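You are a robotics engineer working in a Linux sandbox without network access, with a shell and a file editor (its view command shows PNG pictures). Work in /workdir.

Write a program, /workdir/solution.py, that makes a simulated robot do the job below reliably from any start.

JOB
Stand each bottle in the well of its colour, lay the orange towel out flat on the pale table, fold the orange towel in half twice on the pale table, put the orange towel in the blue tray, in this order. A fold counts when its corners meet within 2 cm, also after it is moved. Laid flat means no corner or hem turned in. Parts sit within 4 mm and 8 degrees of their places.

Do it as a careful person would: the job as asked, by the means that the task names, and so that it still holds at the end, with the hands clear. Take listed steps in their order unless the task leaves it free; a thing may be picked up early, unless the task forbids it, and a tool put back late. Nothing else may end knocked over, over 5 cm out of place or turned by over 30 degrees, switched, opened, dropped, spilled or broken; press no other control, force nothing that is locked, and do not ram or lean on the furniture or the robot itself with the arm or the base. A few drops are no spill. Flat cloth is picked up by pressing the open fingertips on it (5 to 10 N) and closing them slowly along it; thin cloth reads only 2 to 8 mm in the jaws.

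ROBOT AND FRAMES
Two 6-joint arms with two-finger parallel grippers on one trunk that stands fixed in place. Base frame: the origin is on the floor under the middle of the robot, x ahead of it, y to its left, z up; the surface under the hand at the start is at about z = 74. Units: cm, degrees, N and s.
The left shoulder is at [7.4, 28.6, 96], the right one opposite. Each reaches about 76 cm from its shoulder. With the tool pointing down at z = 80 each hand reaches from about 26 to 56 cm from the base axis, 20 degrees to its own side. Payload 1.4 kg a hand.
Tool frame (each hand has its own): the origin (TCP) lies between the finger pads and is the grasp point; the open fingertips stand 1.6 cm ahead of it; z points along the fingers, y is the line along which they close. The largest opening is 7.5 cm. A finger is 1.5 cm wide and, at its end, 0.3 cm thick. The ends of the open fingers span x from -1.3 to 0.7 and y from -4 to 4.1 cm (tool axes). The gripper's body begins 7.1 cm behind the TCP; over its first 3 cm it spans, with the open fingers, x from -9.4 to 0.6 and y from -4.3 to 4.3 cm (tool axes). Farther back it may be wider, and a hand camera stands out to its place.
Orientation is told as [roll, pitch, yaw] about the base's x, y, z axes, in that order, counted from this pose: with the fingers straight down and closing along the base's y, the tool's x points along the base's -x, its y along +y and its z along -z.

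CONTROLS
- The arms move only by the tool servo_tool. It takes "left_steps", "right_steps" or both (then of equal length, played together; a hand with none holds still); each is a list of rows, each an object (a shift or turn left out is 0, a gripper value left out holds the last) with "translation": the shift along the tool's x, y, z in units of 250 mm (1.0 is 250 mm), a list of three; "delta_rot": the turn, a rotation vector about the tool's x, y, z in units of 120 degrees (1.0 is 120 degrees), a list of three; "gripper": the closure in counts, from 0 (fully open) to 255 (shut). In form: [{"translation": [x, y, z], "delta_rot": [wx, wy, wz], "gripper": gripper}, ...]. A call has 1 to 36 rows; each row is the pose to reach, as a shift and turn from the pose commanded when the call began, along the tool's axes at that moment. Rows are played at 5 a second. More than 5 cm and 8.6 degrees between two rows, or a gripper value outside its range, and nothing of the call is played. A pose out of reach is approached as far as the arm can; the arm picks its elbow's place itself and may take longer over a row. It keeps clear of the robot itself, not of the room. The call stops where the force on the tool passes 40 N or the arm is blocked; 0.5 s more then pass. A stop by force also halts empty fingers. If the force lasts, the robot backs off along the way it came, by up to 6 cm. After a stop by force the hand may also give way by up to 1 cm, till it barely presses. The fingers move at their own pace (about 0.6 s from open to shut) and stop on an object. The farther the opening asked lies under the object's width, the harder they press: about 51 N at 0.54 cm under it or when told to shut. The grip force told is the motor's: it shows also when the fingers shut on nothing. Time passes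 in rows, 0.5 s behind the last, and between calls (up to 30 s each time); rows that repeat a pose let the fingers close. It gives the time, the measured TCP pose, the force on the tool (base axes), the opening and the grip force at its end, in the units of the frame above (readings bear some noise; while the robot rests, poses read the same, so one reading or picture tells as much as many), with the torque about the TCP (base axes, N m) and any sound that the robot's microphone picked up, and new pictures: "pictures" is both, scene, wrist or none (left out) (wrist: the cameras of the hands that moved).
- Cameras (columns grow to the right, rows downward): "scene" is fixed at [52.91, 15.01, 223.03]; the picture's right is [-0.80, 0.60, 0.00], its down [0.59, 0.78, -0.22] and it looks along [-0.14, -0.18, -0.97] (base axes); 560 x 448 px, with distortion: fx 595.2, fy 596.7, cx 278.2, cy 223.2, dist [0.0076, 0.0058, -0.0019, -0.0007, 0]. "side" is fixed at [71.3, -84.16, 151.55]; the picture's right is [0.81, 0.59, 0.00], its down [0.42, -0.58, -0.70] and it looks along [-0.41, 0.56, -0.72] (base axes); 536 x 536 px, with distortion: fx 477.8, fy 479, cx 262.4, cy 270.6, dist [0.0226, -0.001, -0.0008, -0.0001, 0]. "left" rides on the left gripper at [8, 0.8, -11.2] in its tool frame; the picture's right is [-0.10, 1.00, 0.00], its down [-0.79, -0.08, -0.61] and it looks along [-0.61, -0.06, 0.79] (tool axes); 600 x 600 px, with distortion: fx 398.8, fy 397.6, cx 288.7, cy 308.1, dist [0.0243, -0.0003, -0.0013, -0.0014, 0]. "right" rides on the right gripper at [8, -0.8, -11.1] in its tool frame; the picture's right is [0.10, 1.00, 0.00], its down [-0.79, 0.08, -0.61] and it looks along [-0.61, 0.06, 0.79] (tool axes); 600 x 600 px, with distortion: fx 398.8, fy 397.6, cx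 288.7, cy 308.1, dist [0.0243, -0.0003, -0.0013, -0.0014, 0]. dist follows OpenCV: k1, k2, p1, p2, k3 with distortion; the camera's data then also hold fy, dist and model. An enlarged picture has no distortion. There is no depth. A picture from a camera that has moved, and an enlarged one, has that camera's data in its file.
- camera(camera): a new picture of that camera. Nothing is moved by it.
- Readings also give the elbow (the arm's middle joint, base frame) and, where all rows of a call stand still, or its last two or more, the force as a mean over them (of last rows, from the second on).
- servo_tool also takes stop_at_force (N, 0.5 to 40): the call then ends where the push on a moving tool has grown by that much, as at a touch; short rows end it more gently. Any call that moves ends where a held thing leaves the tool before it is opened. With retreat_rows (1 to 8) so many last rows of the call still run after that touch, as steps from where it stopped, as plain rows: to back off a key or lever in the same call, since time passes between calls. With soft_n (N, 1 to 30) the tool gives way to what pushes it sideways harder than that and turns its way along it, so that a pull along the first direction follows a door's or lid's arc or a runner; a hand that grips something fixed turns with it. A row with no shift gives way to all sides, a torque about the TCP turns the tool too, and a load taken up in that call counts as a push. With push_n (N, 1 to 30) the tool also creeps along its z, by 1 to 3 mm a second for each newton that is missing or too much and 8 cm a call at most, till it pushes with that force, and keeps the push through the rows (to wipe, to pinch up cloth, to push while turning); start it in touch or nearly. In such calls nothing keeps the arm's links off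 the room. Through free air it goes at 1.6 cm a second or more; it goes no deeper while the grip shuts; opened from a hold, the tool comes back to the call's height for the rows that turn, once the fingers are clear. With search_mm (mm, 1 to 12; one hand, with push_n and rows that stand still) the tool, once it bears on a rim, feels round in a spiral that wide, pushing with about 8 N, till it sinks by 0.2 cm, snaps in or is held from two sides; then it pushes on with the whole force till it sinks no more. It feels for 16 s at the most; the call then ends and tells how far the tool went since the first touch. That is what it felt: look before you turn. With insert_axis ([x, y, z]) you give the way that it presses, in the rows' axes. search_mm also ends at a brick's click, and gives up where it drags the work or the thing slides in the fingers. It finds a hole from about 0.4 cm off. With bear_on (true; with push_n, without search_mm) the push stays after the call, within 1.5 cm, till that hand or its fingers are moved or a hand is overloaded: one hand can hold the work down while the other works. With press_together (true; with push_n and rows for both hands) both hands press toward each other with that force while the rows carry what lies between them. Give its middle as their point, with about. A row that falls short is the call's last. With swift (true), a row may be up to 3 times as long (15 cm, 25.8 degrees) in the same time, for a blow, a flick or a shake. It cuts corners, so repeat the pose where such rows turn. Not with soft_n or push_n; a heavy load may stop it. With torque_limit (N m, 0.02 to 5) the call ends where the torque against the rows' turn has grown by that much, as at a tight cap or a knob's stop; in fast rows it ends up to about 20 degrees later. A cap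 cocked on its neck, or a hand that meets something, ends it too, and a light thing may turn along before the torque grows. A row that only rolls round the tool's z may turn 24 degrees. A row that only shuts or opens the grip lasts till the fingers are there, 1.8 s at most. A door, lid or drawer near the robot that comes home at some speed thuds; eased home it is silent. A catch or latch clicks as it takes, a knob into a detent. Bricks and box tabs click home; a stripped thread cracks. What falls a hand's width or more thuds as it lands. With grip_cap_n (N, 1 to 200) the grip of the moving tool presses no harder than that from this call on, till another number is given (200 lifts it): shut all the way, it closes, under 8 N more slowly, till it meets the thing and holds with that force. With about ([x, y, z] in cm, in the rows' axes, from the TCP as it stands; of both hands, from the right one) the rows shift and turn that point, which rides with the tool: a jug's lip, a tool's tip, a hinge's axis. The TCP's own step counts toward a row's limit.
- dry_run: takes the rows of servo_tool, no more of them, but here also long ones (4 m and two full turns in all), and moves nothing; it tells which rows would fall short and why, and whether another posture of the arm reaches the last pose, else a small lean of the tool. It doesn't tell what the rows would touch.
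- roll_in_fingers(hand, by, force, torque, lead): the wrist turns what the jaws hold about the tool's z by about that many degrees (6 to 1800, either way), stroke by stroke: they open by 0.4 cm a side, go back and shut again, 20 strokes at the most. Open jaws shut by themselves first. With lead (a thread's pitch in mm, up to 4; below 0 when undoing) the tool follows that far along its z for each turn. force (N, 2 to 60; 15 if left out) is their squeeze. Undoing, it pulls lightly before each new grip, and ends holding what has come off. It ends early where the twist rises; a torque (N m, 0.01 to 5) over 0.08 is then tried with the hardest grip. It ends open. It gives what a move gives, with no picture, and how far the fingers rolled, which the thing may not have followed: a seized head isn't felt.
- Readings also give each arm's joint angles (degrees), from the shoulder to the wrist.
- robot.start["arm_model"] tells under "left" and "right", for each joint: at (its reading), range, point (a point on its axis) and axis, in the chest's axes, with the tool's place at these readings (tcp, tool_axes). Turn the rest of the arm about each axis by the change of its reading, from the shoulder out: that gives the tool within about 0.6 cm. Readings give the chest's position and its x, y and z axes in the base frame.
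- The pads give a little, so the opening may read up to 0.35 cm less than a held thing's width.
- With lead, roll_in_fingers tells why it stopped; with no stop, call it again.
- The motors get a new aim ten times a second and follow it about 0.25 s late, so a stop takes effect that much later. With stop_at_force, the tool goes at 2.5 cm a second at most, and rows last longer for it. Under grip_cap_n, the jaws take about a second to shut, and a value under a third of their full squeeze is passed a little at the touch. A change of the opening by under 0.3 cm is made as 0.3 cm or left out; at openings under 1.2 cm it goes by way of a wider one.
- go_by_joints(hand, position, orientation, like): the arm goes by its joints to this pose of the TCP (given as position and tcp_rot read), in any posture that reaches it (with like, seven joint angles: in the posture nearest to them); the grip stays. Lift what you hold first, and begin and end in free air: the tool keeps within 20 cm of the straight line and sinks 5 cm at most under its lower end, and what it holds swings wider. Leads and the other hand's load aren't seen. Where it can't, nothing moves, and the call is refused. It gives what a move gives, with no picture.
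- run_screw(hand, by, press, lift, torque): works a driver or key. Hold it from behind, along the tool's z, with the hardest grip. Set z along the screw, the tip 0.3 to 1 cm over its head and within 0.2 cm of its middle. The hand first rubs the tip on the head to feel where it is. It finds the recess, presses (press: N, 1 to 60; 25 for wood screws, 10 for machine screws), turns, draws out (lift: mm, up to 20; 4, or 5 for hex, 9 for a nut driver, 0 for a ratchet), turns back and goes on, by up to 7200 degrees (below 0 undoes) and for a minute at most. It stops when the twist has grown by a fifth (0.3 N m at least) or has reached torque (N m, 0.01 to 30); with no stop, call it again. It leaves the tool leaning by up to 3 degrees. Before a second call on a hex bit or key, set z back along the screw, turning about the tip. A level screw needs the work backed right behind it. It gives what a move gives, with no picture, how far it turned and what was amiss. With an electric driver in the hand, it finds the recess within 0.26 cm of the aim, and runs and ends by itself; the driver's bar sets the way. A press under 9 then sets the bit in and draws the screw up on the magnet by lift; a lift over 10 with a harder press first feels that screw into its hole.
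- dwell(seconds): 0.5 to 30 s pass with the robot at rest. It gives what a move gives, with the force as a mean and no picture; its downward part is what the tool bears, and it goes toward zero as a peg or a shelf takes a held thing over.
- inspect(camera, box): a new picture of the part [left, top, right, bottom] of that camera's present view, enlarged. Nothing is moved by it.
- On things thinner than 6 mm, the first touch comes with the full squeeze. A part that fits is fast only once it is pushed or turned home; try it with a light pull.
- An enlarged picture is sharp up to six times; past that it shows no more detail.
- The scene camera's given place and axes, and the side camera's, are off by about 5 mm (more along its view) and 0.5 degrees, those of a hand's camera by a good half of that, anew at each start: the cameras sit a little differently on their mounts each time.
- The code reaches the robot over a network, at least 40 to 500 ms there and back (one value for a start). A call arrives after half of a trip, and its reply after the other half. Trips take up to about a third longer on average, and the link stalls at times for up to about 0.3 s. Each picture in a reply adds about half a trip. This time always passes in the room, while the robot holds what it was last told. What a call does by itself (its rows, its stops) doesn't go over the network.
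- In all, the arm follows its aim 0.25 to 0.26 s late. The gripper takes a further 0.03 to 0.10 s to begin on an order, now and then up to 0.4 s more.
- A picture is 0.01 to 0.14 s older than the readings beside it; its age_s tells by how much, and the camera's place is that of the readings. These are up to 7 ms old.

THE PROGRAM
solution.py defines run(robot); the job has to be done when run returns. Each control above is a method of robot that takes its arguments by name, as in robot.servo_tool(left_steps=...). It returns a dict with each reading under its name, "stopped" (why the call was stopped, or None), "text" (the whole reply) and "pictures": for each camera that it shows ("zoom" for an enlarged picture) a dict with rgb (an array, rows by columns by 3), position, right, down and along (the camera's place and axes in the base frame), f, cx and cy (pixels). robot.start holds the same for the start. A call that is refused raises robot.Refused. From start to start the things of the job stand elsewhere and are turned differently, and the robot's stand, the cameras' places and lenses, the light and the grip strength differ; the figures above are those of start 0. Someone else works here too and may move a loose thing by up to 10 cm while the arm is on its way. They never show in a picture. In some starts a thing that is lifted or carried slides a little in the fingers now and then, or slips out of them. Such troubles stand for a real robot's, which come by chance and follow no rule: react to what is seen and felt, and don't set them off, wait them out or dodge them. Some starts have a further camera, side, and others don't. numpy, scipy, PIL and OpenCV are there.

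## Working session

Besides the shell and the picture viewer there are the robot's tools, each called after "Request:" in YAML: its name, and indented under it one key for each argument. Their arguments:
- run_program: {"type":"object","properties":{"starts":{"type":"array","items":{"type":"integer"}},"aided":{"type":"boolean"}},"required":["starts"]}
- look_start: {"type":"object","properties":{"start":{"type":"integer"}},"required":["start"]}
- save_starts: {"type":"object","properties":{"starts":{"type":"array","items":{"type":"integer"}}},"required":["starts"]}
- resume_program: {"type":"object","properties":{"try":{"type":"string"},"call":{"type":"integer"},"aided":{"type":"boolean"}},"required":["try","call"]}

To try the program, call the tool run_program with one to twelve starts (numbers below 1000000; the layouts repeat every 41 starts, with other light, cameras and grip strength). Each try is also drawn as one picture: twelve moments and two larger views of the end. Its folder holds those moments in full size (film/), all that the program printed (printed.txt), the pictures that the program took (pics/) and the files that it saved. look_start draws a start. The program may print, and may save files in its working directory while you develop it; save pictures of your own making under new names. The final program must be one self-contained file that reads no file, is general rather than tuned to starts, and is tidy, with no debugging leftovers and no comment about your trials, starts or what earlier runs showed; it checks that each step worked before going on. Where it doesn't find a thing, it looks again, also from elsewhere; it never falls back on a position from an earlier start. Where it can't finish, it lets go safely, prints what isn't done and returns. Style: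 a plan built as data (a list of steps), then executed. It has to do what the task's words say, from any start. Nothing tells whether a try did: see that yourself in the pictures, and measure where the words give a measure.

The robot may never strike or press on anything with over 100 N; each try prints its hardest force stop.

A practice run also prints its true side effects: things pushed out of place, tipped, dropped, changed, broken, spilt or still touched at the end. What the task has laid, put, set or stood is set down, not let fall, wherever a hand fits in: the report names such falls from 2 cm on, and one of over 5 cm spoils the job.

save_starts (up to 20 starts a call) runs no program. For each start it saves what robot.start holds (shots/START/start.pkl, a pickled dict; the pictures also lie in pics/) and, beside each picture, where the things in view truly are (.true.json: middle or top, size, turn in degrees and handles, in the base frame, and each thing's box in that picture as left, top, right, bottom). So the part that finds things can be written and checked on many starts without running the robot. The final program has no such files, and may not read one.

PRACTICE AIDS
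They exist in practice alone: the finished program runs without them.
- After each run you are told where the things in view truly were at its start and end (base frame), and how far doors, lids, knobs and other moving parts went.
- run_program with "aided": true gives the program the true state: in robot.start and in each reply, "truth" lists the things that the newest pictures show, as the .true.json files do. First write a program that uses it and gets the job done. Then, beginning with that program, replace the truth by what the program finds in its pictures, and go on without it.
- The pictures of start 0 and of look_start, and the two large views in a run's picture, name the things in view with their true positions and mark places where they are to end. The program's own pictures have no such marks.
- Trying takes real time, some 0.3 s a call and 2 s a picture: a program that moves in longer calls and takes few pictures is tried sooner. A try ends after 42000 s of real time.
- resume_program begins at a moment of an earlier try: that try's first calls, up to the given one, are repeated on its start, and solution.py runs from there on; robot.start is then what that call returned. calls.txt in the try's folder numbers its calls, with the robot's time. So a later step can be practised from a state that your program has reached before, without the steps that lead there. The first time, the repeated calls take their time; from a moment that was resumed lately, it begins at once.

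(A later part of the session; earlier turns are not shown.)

```bash
cd /workdir; cat dev/ed.py; cat > /tmp/e.py <<'E'
import sys; sys.path.insert(0,'/workdir/dev'); from ed import *
# ---- flatten
sub('p8_towel','hand_span(rig) > 47','hand_span(rig) > 43.5')
sub('p8_towel','''                high, yaw = low, CAUGHT
                high, yaw = trail_corner''','''                high, yaw = low, CAUGHT
                high, yaw = trail_corner''')
sub('p8_towel','''awkwardness(rig, hand, pose, obstacles + [PLATE_BERTH], FULL_OPENING) for pose in poses)''',
 '''awkwardness(rig, hand, pose, obstacles + [PLATE_BERTH, ball(shoulder(hand), 8.5)], FULL_OPENING)
        for pose in poses)''')
fn('p8_towel','find_lowest','''def find_lowest(rig, room, hand):
    """The lowest point of the hanging towel, as a hand's camera sees it from two sides at its level."""
    top, obstacles = rig.arms[opposite(hand)].tip, room.obstacles()
    lowest, sights, barred = top - 49 * UP, [], []

    def tried_already(yaw):
        return sum((np.maximum(45 - abs(wrapped(yaw - bearing(way))), 0) / 12) ** 2
                   for way in barred + [ray for _, ray in sights[-1:]])

    for _ in range(6):
        pose, = level_poses(rig, hand, lowest, obstacles, [(15, -4)], 72, 0, tried_already)
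        try:
            approach(rig, {hand: pose}, obstacles + [hanging_room(rig, opposite(hand))],
                     opening=FULL_OPENING, rest=1)
        except Trouble:
            dbg("BARRED", sys.exc_info()[1])  #dbg
            barred.append(pose.R[:, 2])
            continue
        sight = sight_lowest(rig.hand_view(hand))
        if not sight:
            lowest = top + 0.75 * (lowest - top)
        elif abs(sight[1][2]) > 0.22:
            lowest = lowest + 0.7 * (crossing([sight], lowest)[0] - lowest)
        else:
            sights = sights[-1:] + [sight]
            lowest, miss = crossing(sights, lowest)
            dbg("lowest", lowest - top, miss, sight[1]); dbg("     ", *_true_towel())  #dbg
            if sights[0][1] @ sight[1] < 0.95 and miss < 1.3 and norm((lowest - top)[:2]) < 16:
                return lowest
        lowest = top + np.clip(lowest - top, [-10, -10, -55], [10, 10, -22])
    raise Trouble("the hanging towel's end cannot be made out")
''')
sub('p2_reach','''    stopped = rig.move(ways(goals), **options)
    if stopped == OUT_OF_REACH:''','''    starts = {hand: rig.arms[hand].aim for hand in goals}
    stopped = rig.move(ways(goals), **options)
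    if stopped == OUT_OF_REACH:''')
sub('p2_reach','''    if stopped or any(map(astray, goals)):
        raise''','''    if stopped or any(map(astray, goals)):
        for hand, start in starts.items():
            rig.move({hand: route(rig, hand, start, obstacles)})
        raise''')
sub('p2_reach','''"""Take raised hands to raised goals: together, or else one after the other."""''','''"""Take raised hands to raised goals: together, or else one after the other, or else back again."""''')
# ---- corners
fn('p8_towel','take_edge','''def take_corners(rig, room, corners, pinches, then, play=20):
    """Pinch up two corners of the towel; gives the hands' poses, and the points that they pinned."""
    cost, poses = plan_pinches(rig, pinches, room.obstacles(), 6, then, play=play)
    dbg("take corners", cost, {h: (yaw_of(p.R).round(), p.R[:, 2]) for h, p in poses.items()})  #dbg
    if np.isinf(cost):
        raise Trouble("the towel's corners are out of reach")
    hover(rig, poses, room.obstacles(), pinches["left"].opening)
    for hand, corner in zip(HANDS, corners):
        confirm_towel(rig, room, hand, at_height(corner, pinches[hand].anchor[2] + 0.8))
    pinned = pinch_cloth(rig, pinches, poses)
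    dbg_hold(rig)  #dbg
    return poses, pinned
''')
fn('p8_towel','lift_edge','''def lift_edge(rig, room, lane, corners):
    """Lift the towel by the corners of its near edge; gives the hands' yaws, and their span when taut."""
    line, pinches, then = edge_between(*corners), {}, {}
    for (hand, side), corner in zip(HANDS.items(), corners):
        anchor = corner + line.R @ [3.5, -2.7 * side, LAYER]
        pinches[hand] = Pinch(anchor, bearing(line.R[:, 0]) - side * SPLAY, 5.8, 1.5)
        end = Pose(placed(lane, local(line, anchor) + 3 * UP), lane.R)
        then[hand] = joined(end, inverted(Pose(anchor, line.R)))
    poses, pinned = take_corners(rig, room, corners, pinches, then)
    yaws = {hand: yaw_to_cloth(pinches[hand], poses[hand]) for hand in HANDS}
    span = TOWEL_WIDTH + 0.8 - (corners[0] - pinned["left"] + pinned["right"] - corners[1]) @ line.R[:, 1]
    carry(rig, [station(yaws, line, 4, 9, span, -SPLAY, 30), station(yaws, line, 8, 28, span, -SPLAY / 2, 45)],
          room.obstacles(), speed=16)
    return yaws, span
''')
sub('p7_cloth','''then=None, yaws=(90, -90), leans=range(-36, 43, 6)):
    """The cost and the hands' poses for their pinches.

    freedom tells how far the jaws may turn, and then gives each hand a motion that is to follow.
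    """''','''then=None, yaws=(90, -90), leans=range(-36, 43, 6),
                 play=20):
    """The cost and the hands' poses for their pinches.

    freedom tells how far the jaws may turn. then gives each hand a motion that is to follow, and
    play how far they may turn during that.
    """''')
sub('p7_cloth','(change / 20)','(change / play)')
sub('p7_cloth','''        between = unit(tips["left"].p - tips["right"].p) if len(tips) > 1 else np.zeros(3)
        turned = (norm(TILTS) ** 2 + (pitching - 1) * (TILTS @ between) ** 2) / freedom ** 2
''','''        between = unit(tips["left"].p - tips["right"].p) if len(tips) > 1 else np.zeros(3)
        tilts = TILTS @ turn("z", -bearing(between))
        turned = (norm(tilts) ** 2 + (pitching - 1) * (tilts @ between) ** 2) / freedom ** 2
''')
sub('p7_cloth','turn_by(TILTS) @ tip.R','turn_by(tilts) @ tip.R')
# ---- folds
s=open('/workdir/src/p8_towel.py').read()
i=s.index('# The hands pinch so many layers'); j=s.index('def plan_slide')
s=s[:i]+'''# Speed, rest and places (ahead, height, lean) that lay the towel down when it hangs by its middle.
# The hands lean so far that the bend under them makes up for the bend at the table.
LEAN = (70, 70)
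def laying_back(): return [(12, 4, [(39, 23, LEAN)]), (6, 0, [(37, 21.8, LEAN), (24, 15.3, LEAN)]),
               (12, 0, [(16, 7, 40), (10, 2, 25)])]


'''+s[j:]
i=s.index('def plan_middle'); j=s.index('def has_size')
s=s[:i]+'''def plan_middle(rig, room, lane):
    """The cost, the ends of the line where the crease is to be, and the pinches and poses there."""
    corners, (ahead, height, lean) = fit_sheet(room.towel).corners, laying_back()[-1][2][-1]
    # The far hem hung free, and so lies straightest.
    sides = corners[:2] - corners[[3, 2]]
    ends = corners[[3, 2]] + np.maximum(norm(sides) / 2, 22.6)[:, None] * unit(sides)
    line, aside = edge_between(*ends), norm(ends[0] - ends[1]) / 2 - 2
    pinches = {hand: Pinch(placed(line, [2.5, side * aside, LAYER]), bearing(line.R[:, 0]), 5.0, 0, 0)
               for hand, side in HANDS.items()}
    goal = Pose(placed(lane, [ahead, 0, height]), lane.R @ turn("y", -lean))
    cost, poses = plan_pinches(rig, pinches, room.obstacles(), 0.5,
                               dict.fromkeys(HANDS, joined(goal, inverted(line))))
    dbg("plan middle", cost, line.p, {h: (yaw_of(p.R).round(), p.R[:, 2]) for h, p in poses.items()})  #dbg
    return cost, ends, pinches, poses


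def take_middle(rig, room, lane):
    """Pinch up both ends of the towel's middle line; gives the hands' yaws and that line."""
    if plan_middle(rig, room, lane)[0] > 16:
        slide_towel(rig, room, fit_sheet(room.towel).pose, [0], [16],
                    [((-back, 9.5), (-back, -9.5)) for back in (13.5, 9)])
        survey_towel(rig, room)
    cost, ends, pinches, poses = plan_middle(rig, room, lane)
    if np.isinf(cost):
        raise Trouble("the towel's middle is out of reach")
    hover(rig, poses, room.obstacles(), pinches["left"].opening)
    for hand, point in zip(HANDS, ends):
        confirm_towel(rig, room, hand, point + 1.4 * UP)
        descend(rig, hand, shifted(poses[hand], UP), 0.15)
    pinned = pinch_cloth(rig, pinches, {hand: shifted(arm.aim, -UP) for hand, arm in rig.arms.items()}, True)
    dbg("pinned", {h: local(edge_between(*ends), p) for h, p in pinned.items()}, [a.opening for a in rig.arms.values()]); dbg_hold(rig, True)  #dbg
    return {hand: yaw_to_cloth(pinches[hand], poses[hand]) for hand in HANDS}, edge_between(*ends)


def halve_towel(rig, room):
    """Lift the towel by its middle till the halves hang together, and draw them back to the robot."""
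    obstacles = room.obstacles()
    lane = plan_lane(obstacles)[1]
    yaws, line = take_middle(rig, room, lane)
    over, span, room.laid = partial(station, yaws), hand_span(rig) + 0.4, "folded"
    stations = [over(line, 0, 12, span, 0, 25), over(line, 0, 23.5, span, 0, 25, 20)]
    for speed, rest, places in laying_back():
        stations += [over(lane, ahead, height, span, 0, 30, lean) for ahead, height, lean in places]
        carry(rig, stations, obstacles, 9, speed=speed, rest=rest)
        dbg_side(rig, 18)  #dbg
        stations = []
    let_go(rig, dict.fromkeys(HANDS, -lane.R[:, 0]), obstacles)
    survey_towel(rig, room, 2 * LAYER)


def take_layers(rig, room, corners):
    """Pinch up both layers at the halved towel's near corners; gives the poses and the pinned points."""
    near, pinches, then = edge_between(*corners[:2]), {}, {}
    for hand, corner, inset, pitch in zip(HANDS, corners, (-2.8, 2.5), (20, 0)):
        anchor = corner + near.R @ [4.6, inset, 2 * LAYER]
        pinches[hand] = Pinch(anchor, bearing(near.R[:, 0]), 6.7, 6.5)
        end = Pose(anchor + near.R @ [20.5, 0, 2], near.R @ turn("y", -pitch))
        then[hand] = joined(end, inverted(Pose(anchor, near.R)))
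    poses, pinned = take_corners(rig, room, corners, pinches, then, 3)
    dbg("layers", [a.opening for a in rig.arms.values()], [(pinned[h] - c) @ near.R for h, c in zip(HANDS, corners)])  #dbg
    if min(arm.opening for arm in rig.arms.values()) < 0.42:
        raise Trouble("a layer of the towel was left behind")
    return poses, pinned


def quarter_towel(rig, room):
    """Lay the halved towel's near edge on its far one.

    The hands turn about the line between them only, or the edge would go slack and ruck up.
    """
    sheet, obstacles = fit_sheet(room.towel), room.obstacles()
    near, width = edge_between(*sheet.corners[:2]), max(sheet.sides[0], sheet.sides[2] - 0.5)
    poses, pinned = take_layers(rig, room, sheet.corners)
    held, span = edge_between(*pinned.values()), norm(pinned["left"] - pinned["right"]) + 0.3

    def arc(line, *places):
        return [({hand: Pose(placed(line, [ahead, side * span / 2, height]), line.R @ held.R.T @ poses[hand].R)
                  for hand, side in HANDS.items()}, 5) for ahead, height in places]

    carry(rig, arc(held, (2, 6), (6, 8.5)), obstacles, 0.03, speed=12)
    view = rig.look(placed(near, rectangle(30, 34) + [24, 0, 0]))
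    far = find_far_edge(find_towel(view, partial(behind_arms, rig), 2 * LAYER), near, sheet.sides[2] + 0.3)
    dbg("far edge", local(edge_between(*sheet.corners[[3, 2]]), far.p), bearing(far.R[:, 0]) - bearing(sheet.corners[3] - sheet.corners[2]) + 90)  #dbg
    dbg_side(rig, 18)  #dbg
    end = edge_between(*(
        placed(far, (pinned[hand] - corner) @ near.R * [-1, 1, 0] + [-short, side * width / 2 - 0.35, 0])
        for (hand, side), corner, short in zip(HANDS.items(), sheet.corners, (0.3, 0.6))))
    carry(rig, arc(end, (-10, 10.5), (-5, 8.5), (-2, 4.5)), obstacles, 0.03, speed=10)
    carry(rig, arc(end, (0, 0.8 + 4 * LAYER)), obstacles, 0.03, speed=5)
    dbg_hold(rig, True)  #dbg
    let_go(rig, dict.fromkeys(HANDS, far.R[:, 0]), obstacles, (2.2, 3.3))
    room.packet_facing = 0.0
    survey_towel(rig, room, 4 * LAYER)


'''+s[j:]
open('/workdir/src/p8_towel.py','w').write(s)
s=open('/workdir/src_bak062/p6_towel_see.py').read()
i=s.index('def find_far_edge'); j=s.index('def find_crease')
open('/workdir/src/p6_towel_see.py','a').write(s[i:j])
sub('p9_job','partial(fold_towel, fold=FIRST_FOLD), is_halved,\n                  recover','halve_towel, is_halved, recover')
sub('p9_job','partial(fold_towel, fold=SECOND_FOLD), is_quartered,\n                     recover','quarter_towel, is_quartered, recover')
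E
python3 /tmp/e.py; grep -n "fold_towel\|take_edge" src/p*.py; grep -n "def joined" -A8 src/p*.py; tail -30 src/p6_towel_see.py | head -12
```

```text
import re
def sub(f,a,b):
    p='/workdir/src/'+f+'.py';s=open(p).read();assert s.count(a)==1,(f,a,s.count(a));open(p,'w').write(s.replace(a,b))
def fn(f,name,new):
    p='/workdir/src/'+f+'.py';s=open(p).read();m=re.search(r'^def %s\(.*?\n\n\n'%name,s,re.S|re.M);assert m,name
    open(p,'w').write(s[:m.start()]+(new.strip('\n')+'\n\n\n' if new else '')+s[m.end():])
src/p5_bottles.py:12:def joined(a, b):
src/p5_bottles.py-13-    """Pose b, given in the frame of pose a, in the base frame."""
src/p5_bottles.py-14-    return Pose(a.p + (a.R @ b.p[..., None])[..., 0], a.R @ b.R)
src/p5_bottles.py-15-
src/p5_bottles.py-16-
src/p5_bottles.py-17-def inverted(pose):
src/p5_bottles.py-18-    return Pose(-pose.p @ pose.R, pose.R.T)
src/p5_bottles.py-19-
src/p5_bottles.py-20-
    return frame(at_height((left + right) / 2, TABLE_Z), bearing(left - right) - 90)


def fit_sheet(outline):
    """The four-sided figure that is nearest to an outline."""
    facing = (cv2.minAreaRect(outline.points[:, :2].astype(np.float32))[2] + 45) % 90 - 45
    corners = outline.points[(outline.points @ heading(facing + 135 + 90 * np.arange(4)).T).argmax(0)]
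    sides = np.roll(corners, -1, 0) - corners
    inside = np.cross(unit(sides), outline.points[:, None] - corners)[..., 2].min(1)
    facing = bearing(sides[1] - sides[3] + np.cross(UP, sides[0] - sides[2]))
    return Sheet(frame(corners.mean(0), facing), corners, norm(sides), abs(inside).max())
```

```bash
cd /workdir; sed -i 's/fold_towel(rig,room,FIRST_FOLD)/halve_towel(rig,room)/; s/do(.fold2.,lambda:fold_towel(rig,room,SECOND_FOLD))/F.hold=0.8;do("fold2",lambda:quarter_towel(rig,room))/' dev/w1.py
cat > src/tv.py <<'E'
PICS=True;CAP=230
def all_seated(room): return True
_run2=run
def run(robot):
    global LEAN
    k=int(abs(robot.start['left_position'][0])*100+.5)%3;LEAN=((80,70),(70,70),(85,80))[k];dbg('VARIANT',LEAN)
    _run2(robot)
E
python3 dev/build.py tv; grep -n "hold" dev/fake.py dev/b1.py | head; for n in 0 3 8 20; do V=1 ONLY=fold2 python3 dev/w1.py $n | grep -E "carry|corners|gap" | cut -c1-220; done
```

```text
2706 lines
dev/fake.py:7:    def __init__(s,start): s.start=load(start);s.r={k:v for k,v in s.start.items() if k!='pictures'};s.t=0;s.hold=0.5
dev/fake.py:21:                if 'gripper' in row: s.r[h+'_grip_width']=max(s.hold,7.5*(1-row['gripper']/255))
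dev/b1.py:6:    T=common.truth(s);room=Room();h=T['white bottle holder']
dev/b1.py:7:    room.holder=Holder(frame(np.array(h['centre'])+1.4*UP,h['yaw']),dict(zip(COLOURS,WELLS)))
take corners 4.640745258058036 {'left': (np.float64(-91.0), array([ 0.1 , -0.59, -0.8 ])), 'right': (np.float64(-80.0), array([ 0.06,  0.32, -0.94]))}
  carry [('l', array([32.74, -3.55, 80.  ]), array([0., 0., 0.])), ('r', array([ 35.37, -19.71,  80.  ]), array([0., 0., 0.]))] 0.009998483675066498
  carry [('l', array([36.69, -2.91, 82.5 ]), array([0., 0., 0.])), ('r', array([ 39.32, -19.07,  82.5 ]), array([0., 0., 0.]))] 0.03200487409289621
  carry [('l', array([41.34, -2.32, 84.5 ]), array([0., 0., 0.])), ('r', array([ 43.53, -18.55,  84.5 ]), array([0., 0., 0.]))] 0.04327499847151393
  carry [('l', array([46.3 , -1.65, 82.5 ]), array([0., 0., 0.])), ('r', array([ 48.48, -17.88,  82.5 ]), array([0., 0., 0.]))] 0.04267937618845797
  carry [('l', array([49.27, -1.25, 78.5 ]), array([0., 0., 0.])), ('r', array([ 51.46, -17.48,  78.5 ]), array([0., 0., 0.]))] 0.02143067523337057
  carry [('l', array([51.25, -0.99, 77.2 ]), array([0., 0., 0.])), ('r', array([ 53.44, -17.21,  77.2 ]), array([0., 0., 0.]))] 0.011597129940926418
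0 0 gap 4.0 [ 23.8 -11. ] 4.0 [] 32s sim 1s cpu
take corners 1.9593057706432275 {'left': (np.float64(-90.0), array([ 0.11, -0.31, -0.94])), 'right': (np.float64(-87.0), array([ 0.09,  0.5 , -0.86]))}
  carry [('l', array([ 33.76, -10.42,  80.  ]), array([0., 0., 0.])), ('r', array([ 34.04, -26.75,  80.  ]), array([0., 0., 0.]))] 0.00870484788852916
  carry [('l', array([ 37.76, -10.35,  82.5 ]), array([0., 0., 0.])), ('r', array([ 38.04, -26.68,  82.5 ]), array([0., 0., 0.]))] 0.03395646855036154
  carry [('l', array([ 42.31, -10.44,  84.5 ]), array([0., 0., 0.])), ('r', array([ 42.3 , -26.77,  84.5 ]), array([0., 0., 0.]))] 0.06446977519399731
  carry [('l', array([ 47.31, -10.44,  82.5 ]), array([ -0., -15.,  -0.])), ('r', array([ 47.3 , -26.78,  82.5 ]), array([0., 0., 0.]))] 0.34009933163035705
  carry [('l', array([ 50.31, -10.45,  78.5 ]), array([ -0., -15.,  -0.])), ('r', array([ 50.3 , -26.78,  78.5 ]), array([0., 0., 0.]))] 0.2937889259875612
  carry [('l', array([ 52.31, -10.45,  77.2 ]), array([ -0., -15.,  -0.])), ('r', array([ 52.3 , -26.78,  77.2 ]), array([0., 0., 0.]))] 0.2872235020328548
3 0 gap 4.1 [ 23.8 -16.5] -4.0 [] 31s sim 1s cpu
take corners 4.247772194464356 {'left': (np.float64(-82.0), array([ 0.14, -0.19, -0.97])), 'right': (np.float64(-79.0), array([ 0.02,  0.51, -0.86]))}
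  carry [('l', array([ 32.81, -10.96,  80.  ]), array([0., 0., 0.])), ('r', array([ 35.36, -27.23,  80.  ]), array([0., 0., 0.]))] 0.18031155125611664
  carry [('l', array([ 36.76, -10.34,  82.5 ]), array([0., 0., 0.])), ('r', array([ 39.32, -26.61,  82.5 ]), array([0., 0., 0.]))] 0.20384151801360115
  carry [('l', array([41.25, -9.8 , 84.5 ]), array([  2., -15.,   0.])), ('r', array([ 43.55, -26.11,  84.5 ]), array([0., 0., 0.]))] 0.3120091349228077
  carry [('l', array([46.2, -9.1, 82.5]), array([  2., -15.,   0.])), ('r', array([ 48.5 , -25.41,  82.5 ]), array([0., 0., 0.]))] 0.31701622395714313
  carry [('l', array([49.17, -8.69, 78.5 ]), array([  2., -15.,   0.])), ('r', array([ 51.47, -24.99,  78.5 ]), array([0., 0., 0.]))] 0.29870373134739914
  carry [('l', array([51.16, -8.41, 77.2 ]), array([  2., -15.,   0.])), ('r', array([ 53.45, -24.71,  77.2 ]), array([0., 0., 0.]))] 0.847191324096626
8 10 gap 3.9 [ 23.8 -18.5] 4.0 [] 30s sim 1s cpu
take corners 3.32763630406003 {'left': (np.float64(-91.0), array([ 0.1 , -0.59, -0.8 ])), 'right': (np.float64(-84.0), array([ 0.08,  0.32, -0.94]))}
  carry [('l', array([32.47, -9.7 , 80.  ]), array([0., 0., 0.])), ('r', array([ 33.94, -26.  ,  80.  ]), array([0., 0., 0.]))] 0.012718058390659238
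  carry [('l', array([36.45, -9.34, 82.5 ]), array([0., 0., 0.])), ('r', array([ 37.92, -25.64,  82.5 ]), array([0., 0., 0.]))] 0.03329917674777092
  carry [('l', array([41.08, -9.09, 84.5 ]), array([0., 0., 0.])), ('r', array([ 42.15, -25.42,  84.5 ]), array([0., 0., 0.]))] 0.04535882755010559
  carry [('l', array([46.07, -8.76, 82.5 ]), array([0., 0., 0.])), ('r', array([ 47.14, -25.09,  82.5 ]), array([0., 0., 0.]))] 0.04674911469189761
  carry [('l', array([49.06, -8.56, 78.5 ]), array([0., 0., 0.])), ('r', array([ 50.14, -24.89,  78.5 ]), array([0., 0., 0.]))] 0.02566528981348904
  carry [('l', array([51.06, -8.43, 77.2 ]), array([0., 0., 0.])), ('r', array([ 52.13, -24.76,  77.2 ]), array([0., 0., 0.]))] 0.016722493345749677
20 6 gap 4.9 [ 23.  -16.5] 0.0 [] 32s sim 1s cpu
```

```bash
cd /workdir; cat > /tmp/e.py <<'E'
import sys; sys.path.insert(0,'/workdir/dev'); from ed import *
sub('p8_towel','pinches, then, play=20):','pinches, then, freedom):')
sub('p8_towel','room.obstacles(), 6, then, play=play)','room.obstacles(), freedom, then, play=3.3 * freedom)')
sub('p8_towel','corners, pinches, then)\n    yaws','corners, pinches, then, 6)\n    yaws')
sub('p8_towel','corners, pinches, then, 3)','corners, pinches, then, 1.5)')
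E
python3 /tmp/e.py; python3 dev/build.py tv; export OMP_NUM_THREADS=1; V=1 ONLY=fold2 python3 dev/w1.py | grep -E "carry|corners|gap" | awk '/carry/{c=$0;next}/gap/{print c}{print}' | sed 's/np.float64//g; s/array//g' | cut -c1-150
```

```text
2706 lines
take corners 5.7027322096532576 {'left': ((-82.0), ([ 0.15, -0.29, -0.94])), 'right': ((-80.0), ([ 0.04,  0.42, -0.91]))}
  carry [('l', ([51.19, -1.04, 77.2 ]), ([0., 0., 0.])), ('r', ([ 53.44, -17.19,  77.2 ]), ([  2., -15.,  -0.]))] 1.0598652378457105
0 0 gap 4.0 [ 23.8 -11. ] 4.0 [] 32s sim 1s cpu
take corners 2.006451154664738 {'left': ((-86.0), ([ 0.13, -0.2 , -0.97])), 'right': ((-83.0), ([ 0.05,  0.51, -0.86]))}
  carry [('l', ([50.99, -6.34, 77.2 ]), ([  1., -15.,   0.])), ('r', ([ 52.14, -22.77,  77.2 ]), ([0., 0., 0.]))] 0.2878042088984486
1 0 gap 5.9 [ 23.  -14.5] 0.0 [] 31s sim 1s cpu
take corners 6.9636649875377605 {'left': ((-90.0), ([ 0.11, -0.31, -0.94])), 'right': ((-88.0), ([ 0.1 ,  0.41, -0.91]))}
  carry [('l', ([52.31, -6.95, 77.2 ]), ([ -0., -15.,   0.])), ('r', ([ 52.29, -23.26,  77.2 ]), ([ 0., 15.,  0.]))] 0.5782480498652764
2 0 gap 4.5 [ 23.8 -13. ] -4.0 [] 31s sim 1s cpu
take corners 1.9593057706432275 {'left': ((-90.0), ([ 0.11, -0.31, -0.94])), 'right': ((-87.0), ([ 0.09,  0.5 , -0.86]))}
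  carry [('l', ([ 52.31, -10.45,  77.2 ]), ([ -0., -15.,  -0.])), ('r', ([ 52.3 , -26.78,  77.2 ]), ([0., 0., 0.]))] 0.2872235020328548
3 0 gap 4.1 [ 23.8 -16.5] -4.0 [] 31s sim 1s cpu
take corners 2.086351872289323 {'left': ((-86.0), ([ 0.13, -0.2 , -0.97])), 'right': ((-83.0), ([ 0.05,  0.51, -0.86]))}
  carry [('l', ([50.99, -3.84, 77.2 ]), ([  1., -15.,  -0.])), ('r', ([ 52.15, -20.27,  77.2 ]), ([0., 0., 0.]))] 0.39348992417478995
4 0 gap 5.8 [ 23. -12.] 0.0 [] 32s sim 1s cpu
take corners 4.7402904608872145 {'left': ((-86.0), ([ 0.13, -0.3 , -0.94])), 'right': ((-84.0), ([ 0.07,  0.41, -0.91]))}
  carry [('l', ([51.01, -6.97, 77.2 ]), ([  1., -15.,  -0.])), ('r', ([ 52.14, -23.24,  77.2 ]), ([-1., 15., -0.]))] 1.4741883524451647
5 6 gap 4.6 [ 23. -15.] 0.0 [] 32s sim 1s cpu
take corners 3.411508377402111 {'left': ((-90.0), ([ 0.11, -0.21, -0.97])), 'right': ((-87.0), ([ 0.09,  0.5 , -0.86]))}
  carry [('l', ([52.29, -0.31, 77.2 ]), ([0., 0., 0.])), ('r', ([ 52.3 , -16.78,  77.2 ]), ([0., 0., 0.]))] 0.24792727633091818
6 4.5 gap 4.8 [23.8 -6.5] -4.0 [] 31s sim 1s cpu
take corners 1.9584 {'left': ((-86.0), ([ 0.13, -0.3 , -0.94])), 'right': ((-83.0), ([ 0.05,  0.51, -0.86]))}
  carry [('l', ([51.01, -2.97, 77.2 ]), ([0., 0., 0.])), ('r', ([ 52.15, -19.27,  77.2 ]), ([0., 0., 0.]))] 0.015481304511927762
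7 0 gap 5.7 [ 23. -11.] 0.0 [] 30s sim 1s cpu
take corners 6.203781185905285 {'left': ((-82.0), ([ 0.15, -0.29, -0.94])), 'right': ((-80.0), ([ 0.04,  0.42, -0.91]))}
  carry [('l', ([51.19, -8.54, 77.2 ]), ([  2., -15.,   0.])), ('r', ([ 53.44, -24.69,  77.2 ]), ([0., 0., 0.]))] 1.0741273617739662
8 10 gap 3.9 [ 23.8 -18.5] 4.0 [] 30s sim 1s cpu
take corners 2.00645115466474 {'left': ((-86.0), ([ 0.13, -0.2 , -0.97])), 'right': ((-83.0), ([ 0.05,  0.51, -0.86]))}
  carry [('l', ([50.99, -9.34, 77.2 ]), ([  1., -15.,  -0.])), ('r', ([ 52.14, -25.77,  77.2 ]), ([0., 0., 0.]))] 0.311237183552674
9 0 gap 5.8 [ 23.  -17.5] 0.0 [] 30s sim 1s cpu
take corners 2.006451154664738 {'left': ((-86.0), ([ 0.13, -0.2 , -0.97])), 'right': ((-83.0), ([ 0.05,  0.51, -0.86]))}
  carry [('l', ([50.99, -1.34, 77.2 ]), ([0., 0., 0.])), ('r', ([ 52.15, -17.77,  77.2 ]), ([0., 0., 0.]))] 0.1912328260703033
10 0 gap 5.8 [23.  -9.5] 0.0 [] 30s sim 1s cpu
take corners 2.00645115466474 {'left': ((-86.0), ([ 0.13, -0.2 , -0.97])), 'right': ((-83.0), ([ 0.05,  0.51, -0.86]))}
  carry [('l', ([50.99, -6.84, 77.2 ]), ([  1., -15.,  -0.])), ('r', ([ 52.14, -23.27,  77.2 ]), ([0., 0., 0.]))] 0.2882769087866397
11 0 gap 5.7 [ 23. -15.] 0.0 [] 32s sim 1s cpu
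take corners 6.659386686708195 {'left': ((-90.0), ([ 0.11, -0.31, -0.94])), 'right': ((-88.0), ([ 0.1 ,  0.41, -0.91]))}
  carry [('l', ([52.31, -6.45, 77.2 ]), ([ -0., -15.,   0.])), ('r', ([ 52.29, -22.76,  77.2 ]), ([ 0., 15.,  0.]))] 0.5571067738210929
12 6 gap 4.5 [ 23.8 -12.5] -4.0 [] 31s sim 1s cpu
take corners 6.224158188906867 {'left': ((-90.0), ([ 0.11, -0.31, -0.94])), 'right': ((-88.0), ([ 0.1 ,  0.41, -0.91]))}
  carry [('l', ([52.31, -5.95, 77.2 ]), ([ -0., -15.,   0.])), ('r', ([ 52.29, -22.26,  77.2 ]), ([ 0., 15., -0.]))] 0.5567277142798059
13 0 gap 4.7 [ 23.8 -12. ] -4.0 [] 32s sim 1s cpu
take corners 6.42170650601116 {'left': ((-86.0), ([ 0.13, -0.3 , -0.94])), 'right': ((-84.0), ([ 0.07,  0.41, -0.91]))}
  carry [('l', ([51.01, -4.97, 77.2 ]), ([  1., -15.,  -0.])), ('r', ([ 52.14, -21.24,  77.2 ]), ([-1., 15.,  0.]))] 0.5569711238880377
14 6 gap 4.7 [ 23. -13.] 0.0 [] 31s sim 1s cpu
take corners 1.986448026950959 {'left': ((-86.0), ([ 0.13, -0.3 , -0.94])), 'right': ((-83.0), ([ 0.05,  0.51, -0.86]))}
  carry [('l', ([51.01, -3.47, 77.2 ]), ([0., 0., 0.])), ('r', ([ 52.14, -19.77,  77.2 ]), ([0., 0., 0.]))] 0.016410838147729468
15 0 gap 6.1 [ 23.  -11.5] 0.0 [] 32s sim 1s cpu
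take corners 2.006451154664738 {'left': ((-86.0), ([ 0.13, -0.2 , -0.97])), 'right': ((-83.0), ([ 0.05,  0.51, -0.86]))}
  carry [('l', ([50.99,  1.66, 77.2 ]), ([0., 0., 0.])), ('r', ([ 52.15, -14.77,  77.2 ]), ([0., 0., 0.]))] 0.18604070337428008
16 0 gap 5.9 [23.  -6.5] 0.0 [] 31s sim 1s cpu
take corners 1.9584 {'left': ((-86.0), ([ 0.13, -0.3 , -0.94])), 'right': ((-83.0), ([ 0.05,  0.51, -0.86]))}
  carry [('l', ([51.01,  3.03, 77.2 ]), ([0., 0., 0.])), ('r', ([ 52.15, -13.27,  77.2 ]), ([0., 0., 0.]))] 0.011565970052035506
17 0 gap 5.9 [23. -5.] 0.0 [] 32s sim 1s cpu
take corners 2.553949458651572 {'left': ((-86.0), ([ 0.14, -0.4 , -0.91])), 'right': ((-84.0), ([ 0.07,  0.41, -0.91]))}
  carry [('l', ([51.02, -8.49, 77.2 ]), ([  1., -15.,  -0.])), ('r', ([ 52.14, -24.74,  77.2 ]), ([0., 0., 0.]))] 0.3709123430839593
18 0 gap 6.0 [ 23.  -16.5] 0.0 [] 37s sim 1s cpu
take corners 2.639117821145844 {'left': ((-86.0), ([ 0.14, -0.4 , -0.91])), 'right': ((-84.0), ([ 0.07,  0.41, -0.91]))}
  carry [('l', ([51.02,  3.51, 77.2 ]), ([0., 0., 0.])), ('r', ([ 52.14, -12.74,  77.2 ]), ([0., 0., 0.]))] 0.21703568576868632
19 0 gap 6.3 [23.  -4.5] 0.0 [] 31s sim 1s cpu
take corners 3.3409244461067655 {'left': ((-87.0), ([ 0.14, -0.58, -0.8 ])), 'right': ((-84.0), ([ 0.08,  0.32, -0.94]))}
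  carry [('l', ([51.03, -8.44, 77.2 ]), ([0., 0., 0.])), ('r', ([ 52.13, -24.76,  77.2 ]), ([0., 0., 0.]))] 0.028892113261902483
20 6 gap 4.9 [ 23.  -16.5] 0.0 [] 32s sim 1s cpu
take corners 2.3334743585106867 {'left': ((-86.0), ([ 0.14, -0.4 , -0.91])), 'right': ((-84.0), ([ 0.07,  0.41, -0.91]))}
  carry [('l', ([51.02, -0.49, 77.2 ]), ([0., 0., 0.])), ('r', ([ 52.14, -16.74,  77.2 ]), ([0., 0., 0.]))] 0.21780151739793296
21 0 gap 5.3 [23.  -8.5] 0.0 [] 32s sim 1s cpu
take corners 2.408726545340538 {'left': ((-86.0), ([ 0.14, -0.4 , -0.91])), 'right': ((-84.0), ([ 0.07,  0.41, -0.91]))}
  carry [('l', ([51.02, -4.99, 77.2 ]), ([0., 0., 0.])), ('r', ([ 52.14, -21.24,  77.2 ]), ([0., 0., 0.]))] 0.22044471111458566
22 0 gap 5.7 [ 23. -13.] 0.0 [] 30s sim 1s cpu
take corners 5.819317267158871 {'left': ((-90.0), ([ 0.11, -0.31, -0.94])), 'right': ((-88.0), ([ 0.1 ,  0.41, -0.91]))}
  carry [('l', ([ 52.31, -13.45,  77.2 ]), ([ -0., -30.,   0.])), ('r', ([ 52.29, -29.76,  77.2 ]), ([0., 0., 0.]))] 3.067274997697532
23 0 gap 5.5 [ 23.8 -19.5] -4.0 [] 30s sim 1s cpu
take corners 3.5104266132171476 {'left': ((-86.0), ([ 0.14, -0.4 , -0.91])), 'right': ((-84.0), ([ 0.07,  0.41, -0.91]))}
  carry [('l', ([ 51.02, -10.99,  77.2 ]), ([  3., -45.,  -0.])), ('r', ([ 52.14, -27.24,  77.2 ]), ([0., 0., 0.]))] 4.099836395816071
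24 4.5 gap 4.7 [ 23. -19.] 0.0 [] 34s sim 1s cpu
take corners 4.441565185888493 {'left': ((-86.0), ([ 0.13, -0.3 , -0.94])), 'right': ((-84.0), ([ 0.07,  0.41, -0.91]))}
  carry [('l', ([51.01,  0.03, 77.2 ]), ([  1., -15.,  -0.])), ('r', ([ 52.14, -16.24,  77.2 ]), ([-1., 15., -0.]))] 0.5558589175621167
25 0 gap 5.9 [23. -8.] 0.0 [] 31s sim 1s cpu
take corners 3.3147144974480245 {'left': ((-87.0), ([ 0.14, -0.58, -0.8 ])), 'right': ((-84.0), ([ 0.08,  0.32, -0.94]))}
  carry [('l', ([51.03, -4.94, 77.2 ]), ([0., 0., 0.])), ('r', ([ 52.13, -21.26,  77.2 ]), ([0., 0., 0.]))] 0.02768821000448657
26 3 gap 4.6 [ 23. -13.] 0.0 [] 32s sim 1s cpu
take corners 7.280648850552573 {'left': ((-94.0), ([ 0.09, -0.31, -0.94])), 'right': ((-92.0), ([ 0.12,  0.4 , -0.91]))}
  carry [('l', ([53.46,  0.55, 77.2 ]), ([ -1., -15.,   0.])), ('r', ([ 52.31, -15.72,  77.2 ]), ([ 1., 15., -0.]))] 0.5536963251265399
27 4.5 gap 4.4 [24.6 -3.5] -8.0 [] 34s sim 1s cpu
take corners 2.3720962193950133 {'left': ((-86.0), ([ 0.13, -0.3 , -0.94])), 'right': ((-83.0), ([ 0.05,  0.51, -0.86]))}
  carry [('l', ([51.01,  0.03, 77.2 ]), ([0., 0., 0.])), ('r', ([ 52.15, -16.27,  77.2 ]), ([0., 0., 0.]))] 0.2107751104524088
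28 0 gap 5.5 [23. -8.] 0.0 [] 30s sim 1s cpu
take corners 4.080966767951842 {'left': ((-83.0), ([ 0.18, -0.57, -0.8 ])), 'right': ((-80.0), ([ 0.06,  0.32, -0.94]))}
  carry [('l', ([51.2, -4.5, 77.2]), ([0., 0., 0.])), ('r', ([ 53.44, -20.71,  77.2 ]), ([0., 0., 0.]))] 0.02792034840540261
29 7.5 gap 5.1 [ 23.8 -14.5] 4.0 [] 33s sim 1s cpu
```

```bash
cd /workdir; ONLY=short,far,shake1,draw,fold1 dev/w.sh
```

```text
  !! left [ 31.57   2.69 112.81] [-48.08 -25.06 119.5   12.47   2.93   0.95] slack 55.5 clear -0.6
  !! left [ 30.9    1.97 113.27] [-53.07 -24.23 117.83  13.68  11.64   3.83] slack 57.2 clear -0.8
5 6 gap 4.6 [ 23. -15.] 0.0 [] 447s sim 9s cpu
  !! left [ 31.98   6.78 113.84] [-37.75 -29.96 119.5   17.61  -9.27  -3.04] slack 55.5 clear -0.6
  !! left [ 31.47   5.97 114.31] [-43.32 -29.64 118.33  18.2   -0.01  -0.  ] slack 56.7 clear -1.4
10 0 gap 5.8 [23.  -9.5] 0.0 [] 404s sim 9s cpu
  !! left [30.08  2.63 99.29] [-53.76 -22.91 149.43 -19.16  12.29   4.06] slack 25.6 clear -0.3
14 6 gap 4.7 [ 23. -13.] 0.0 [] 398s sim 10s cpu
  !! left [ 27.75   3.09 108.91] [-56.54 -22.59 115.42  29.18  14.08   9.92] slack 58.8 clear -0.3
16 0 gap 5.9 [23.  -6.5] 0.0 [] 409s sim 9s cpu
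```

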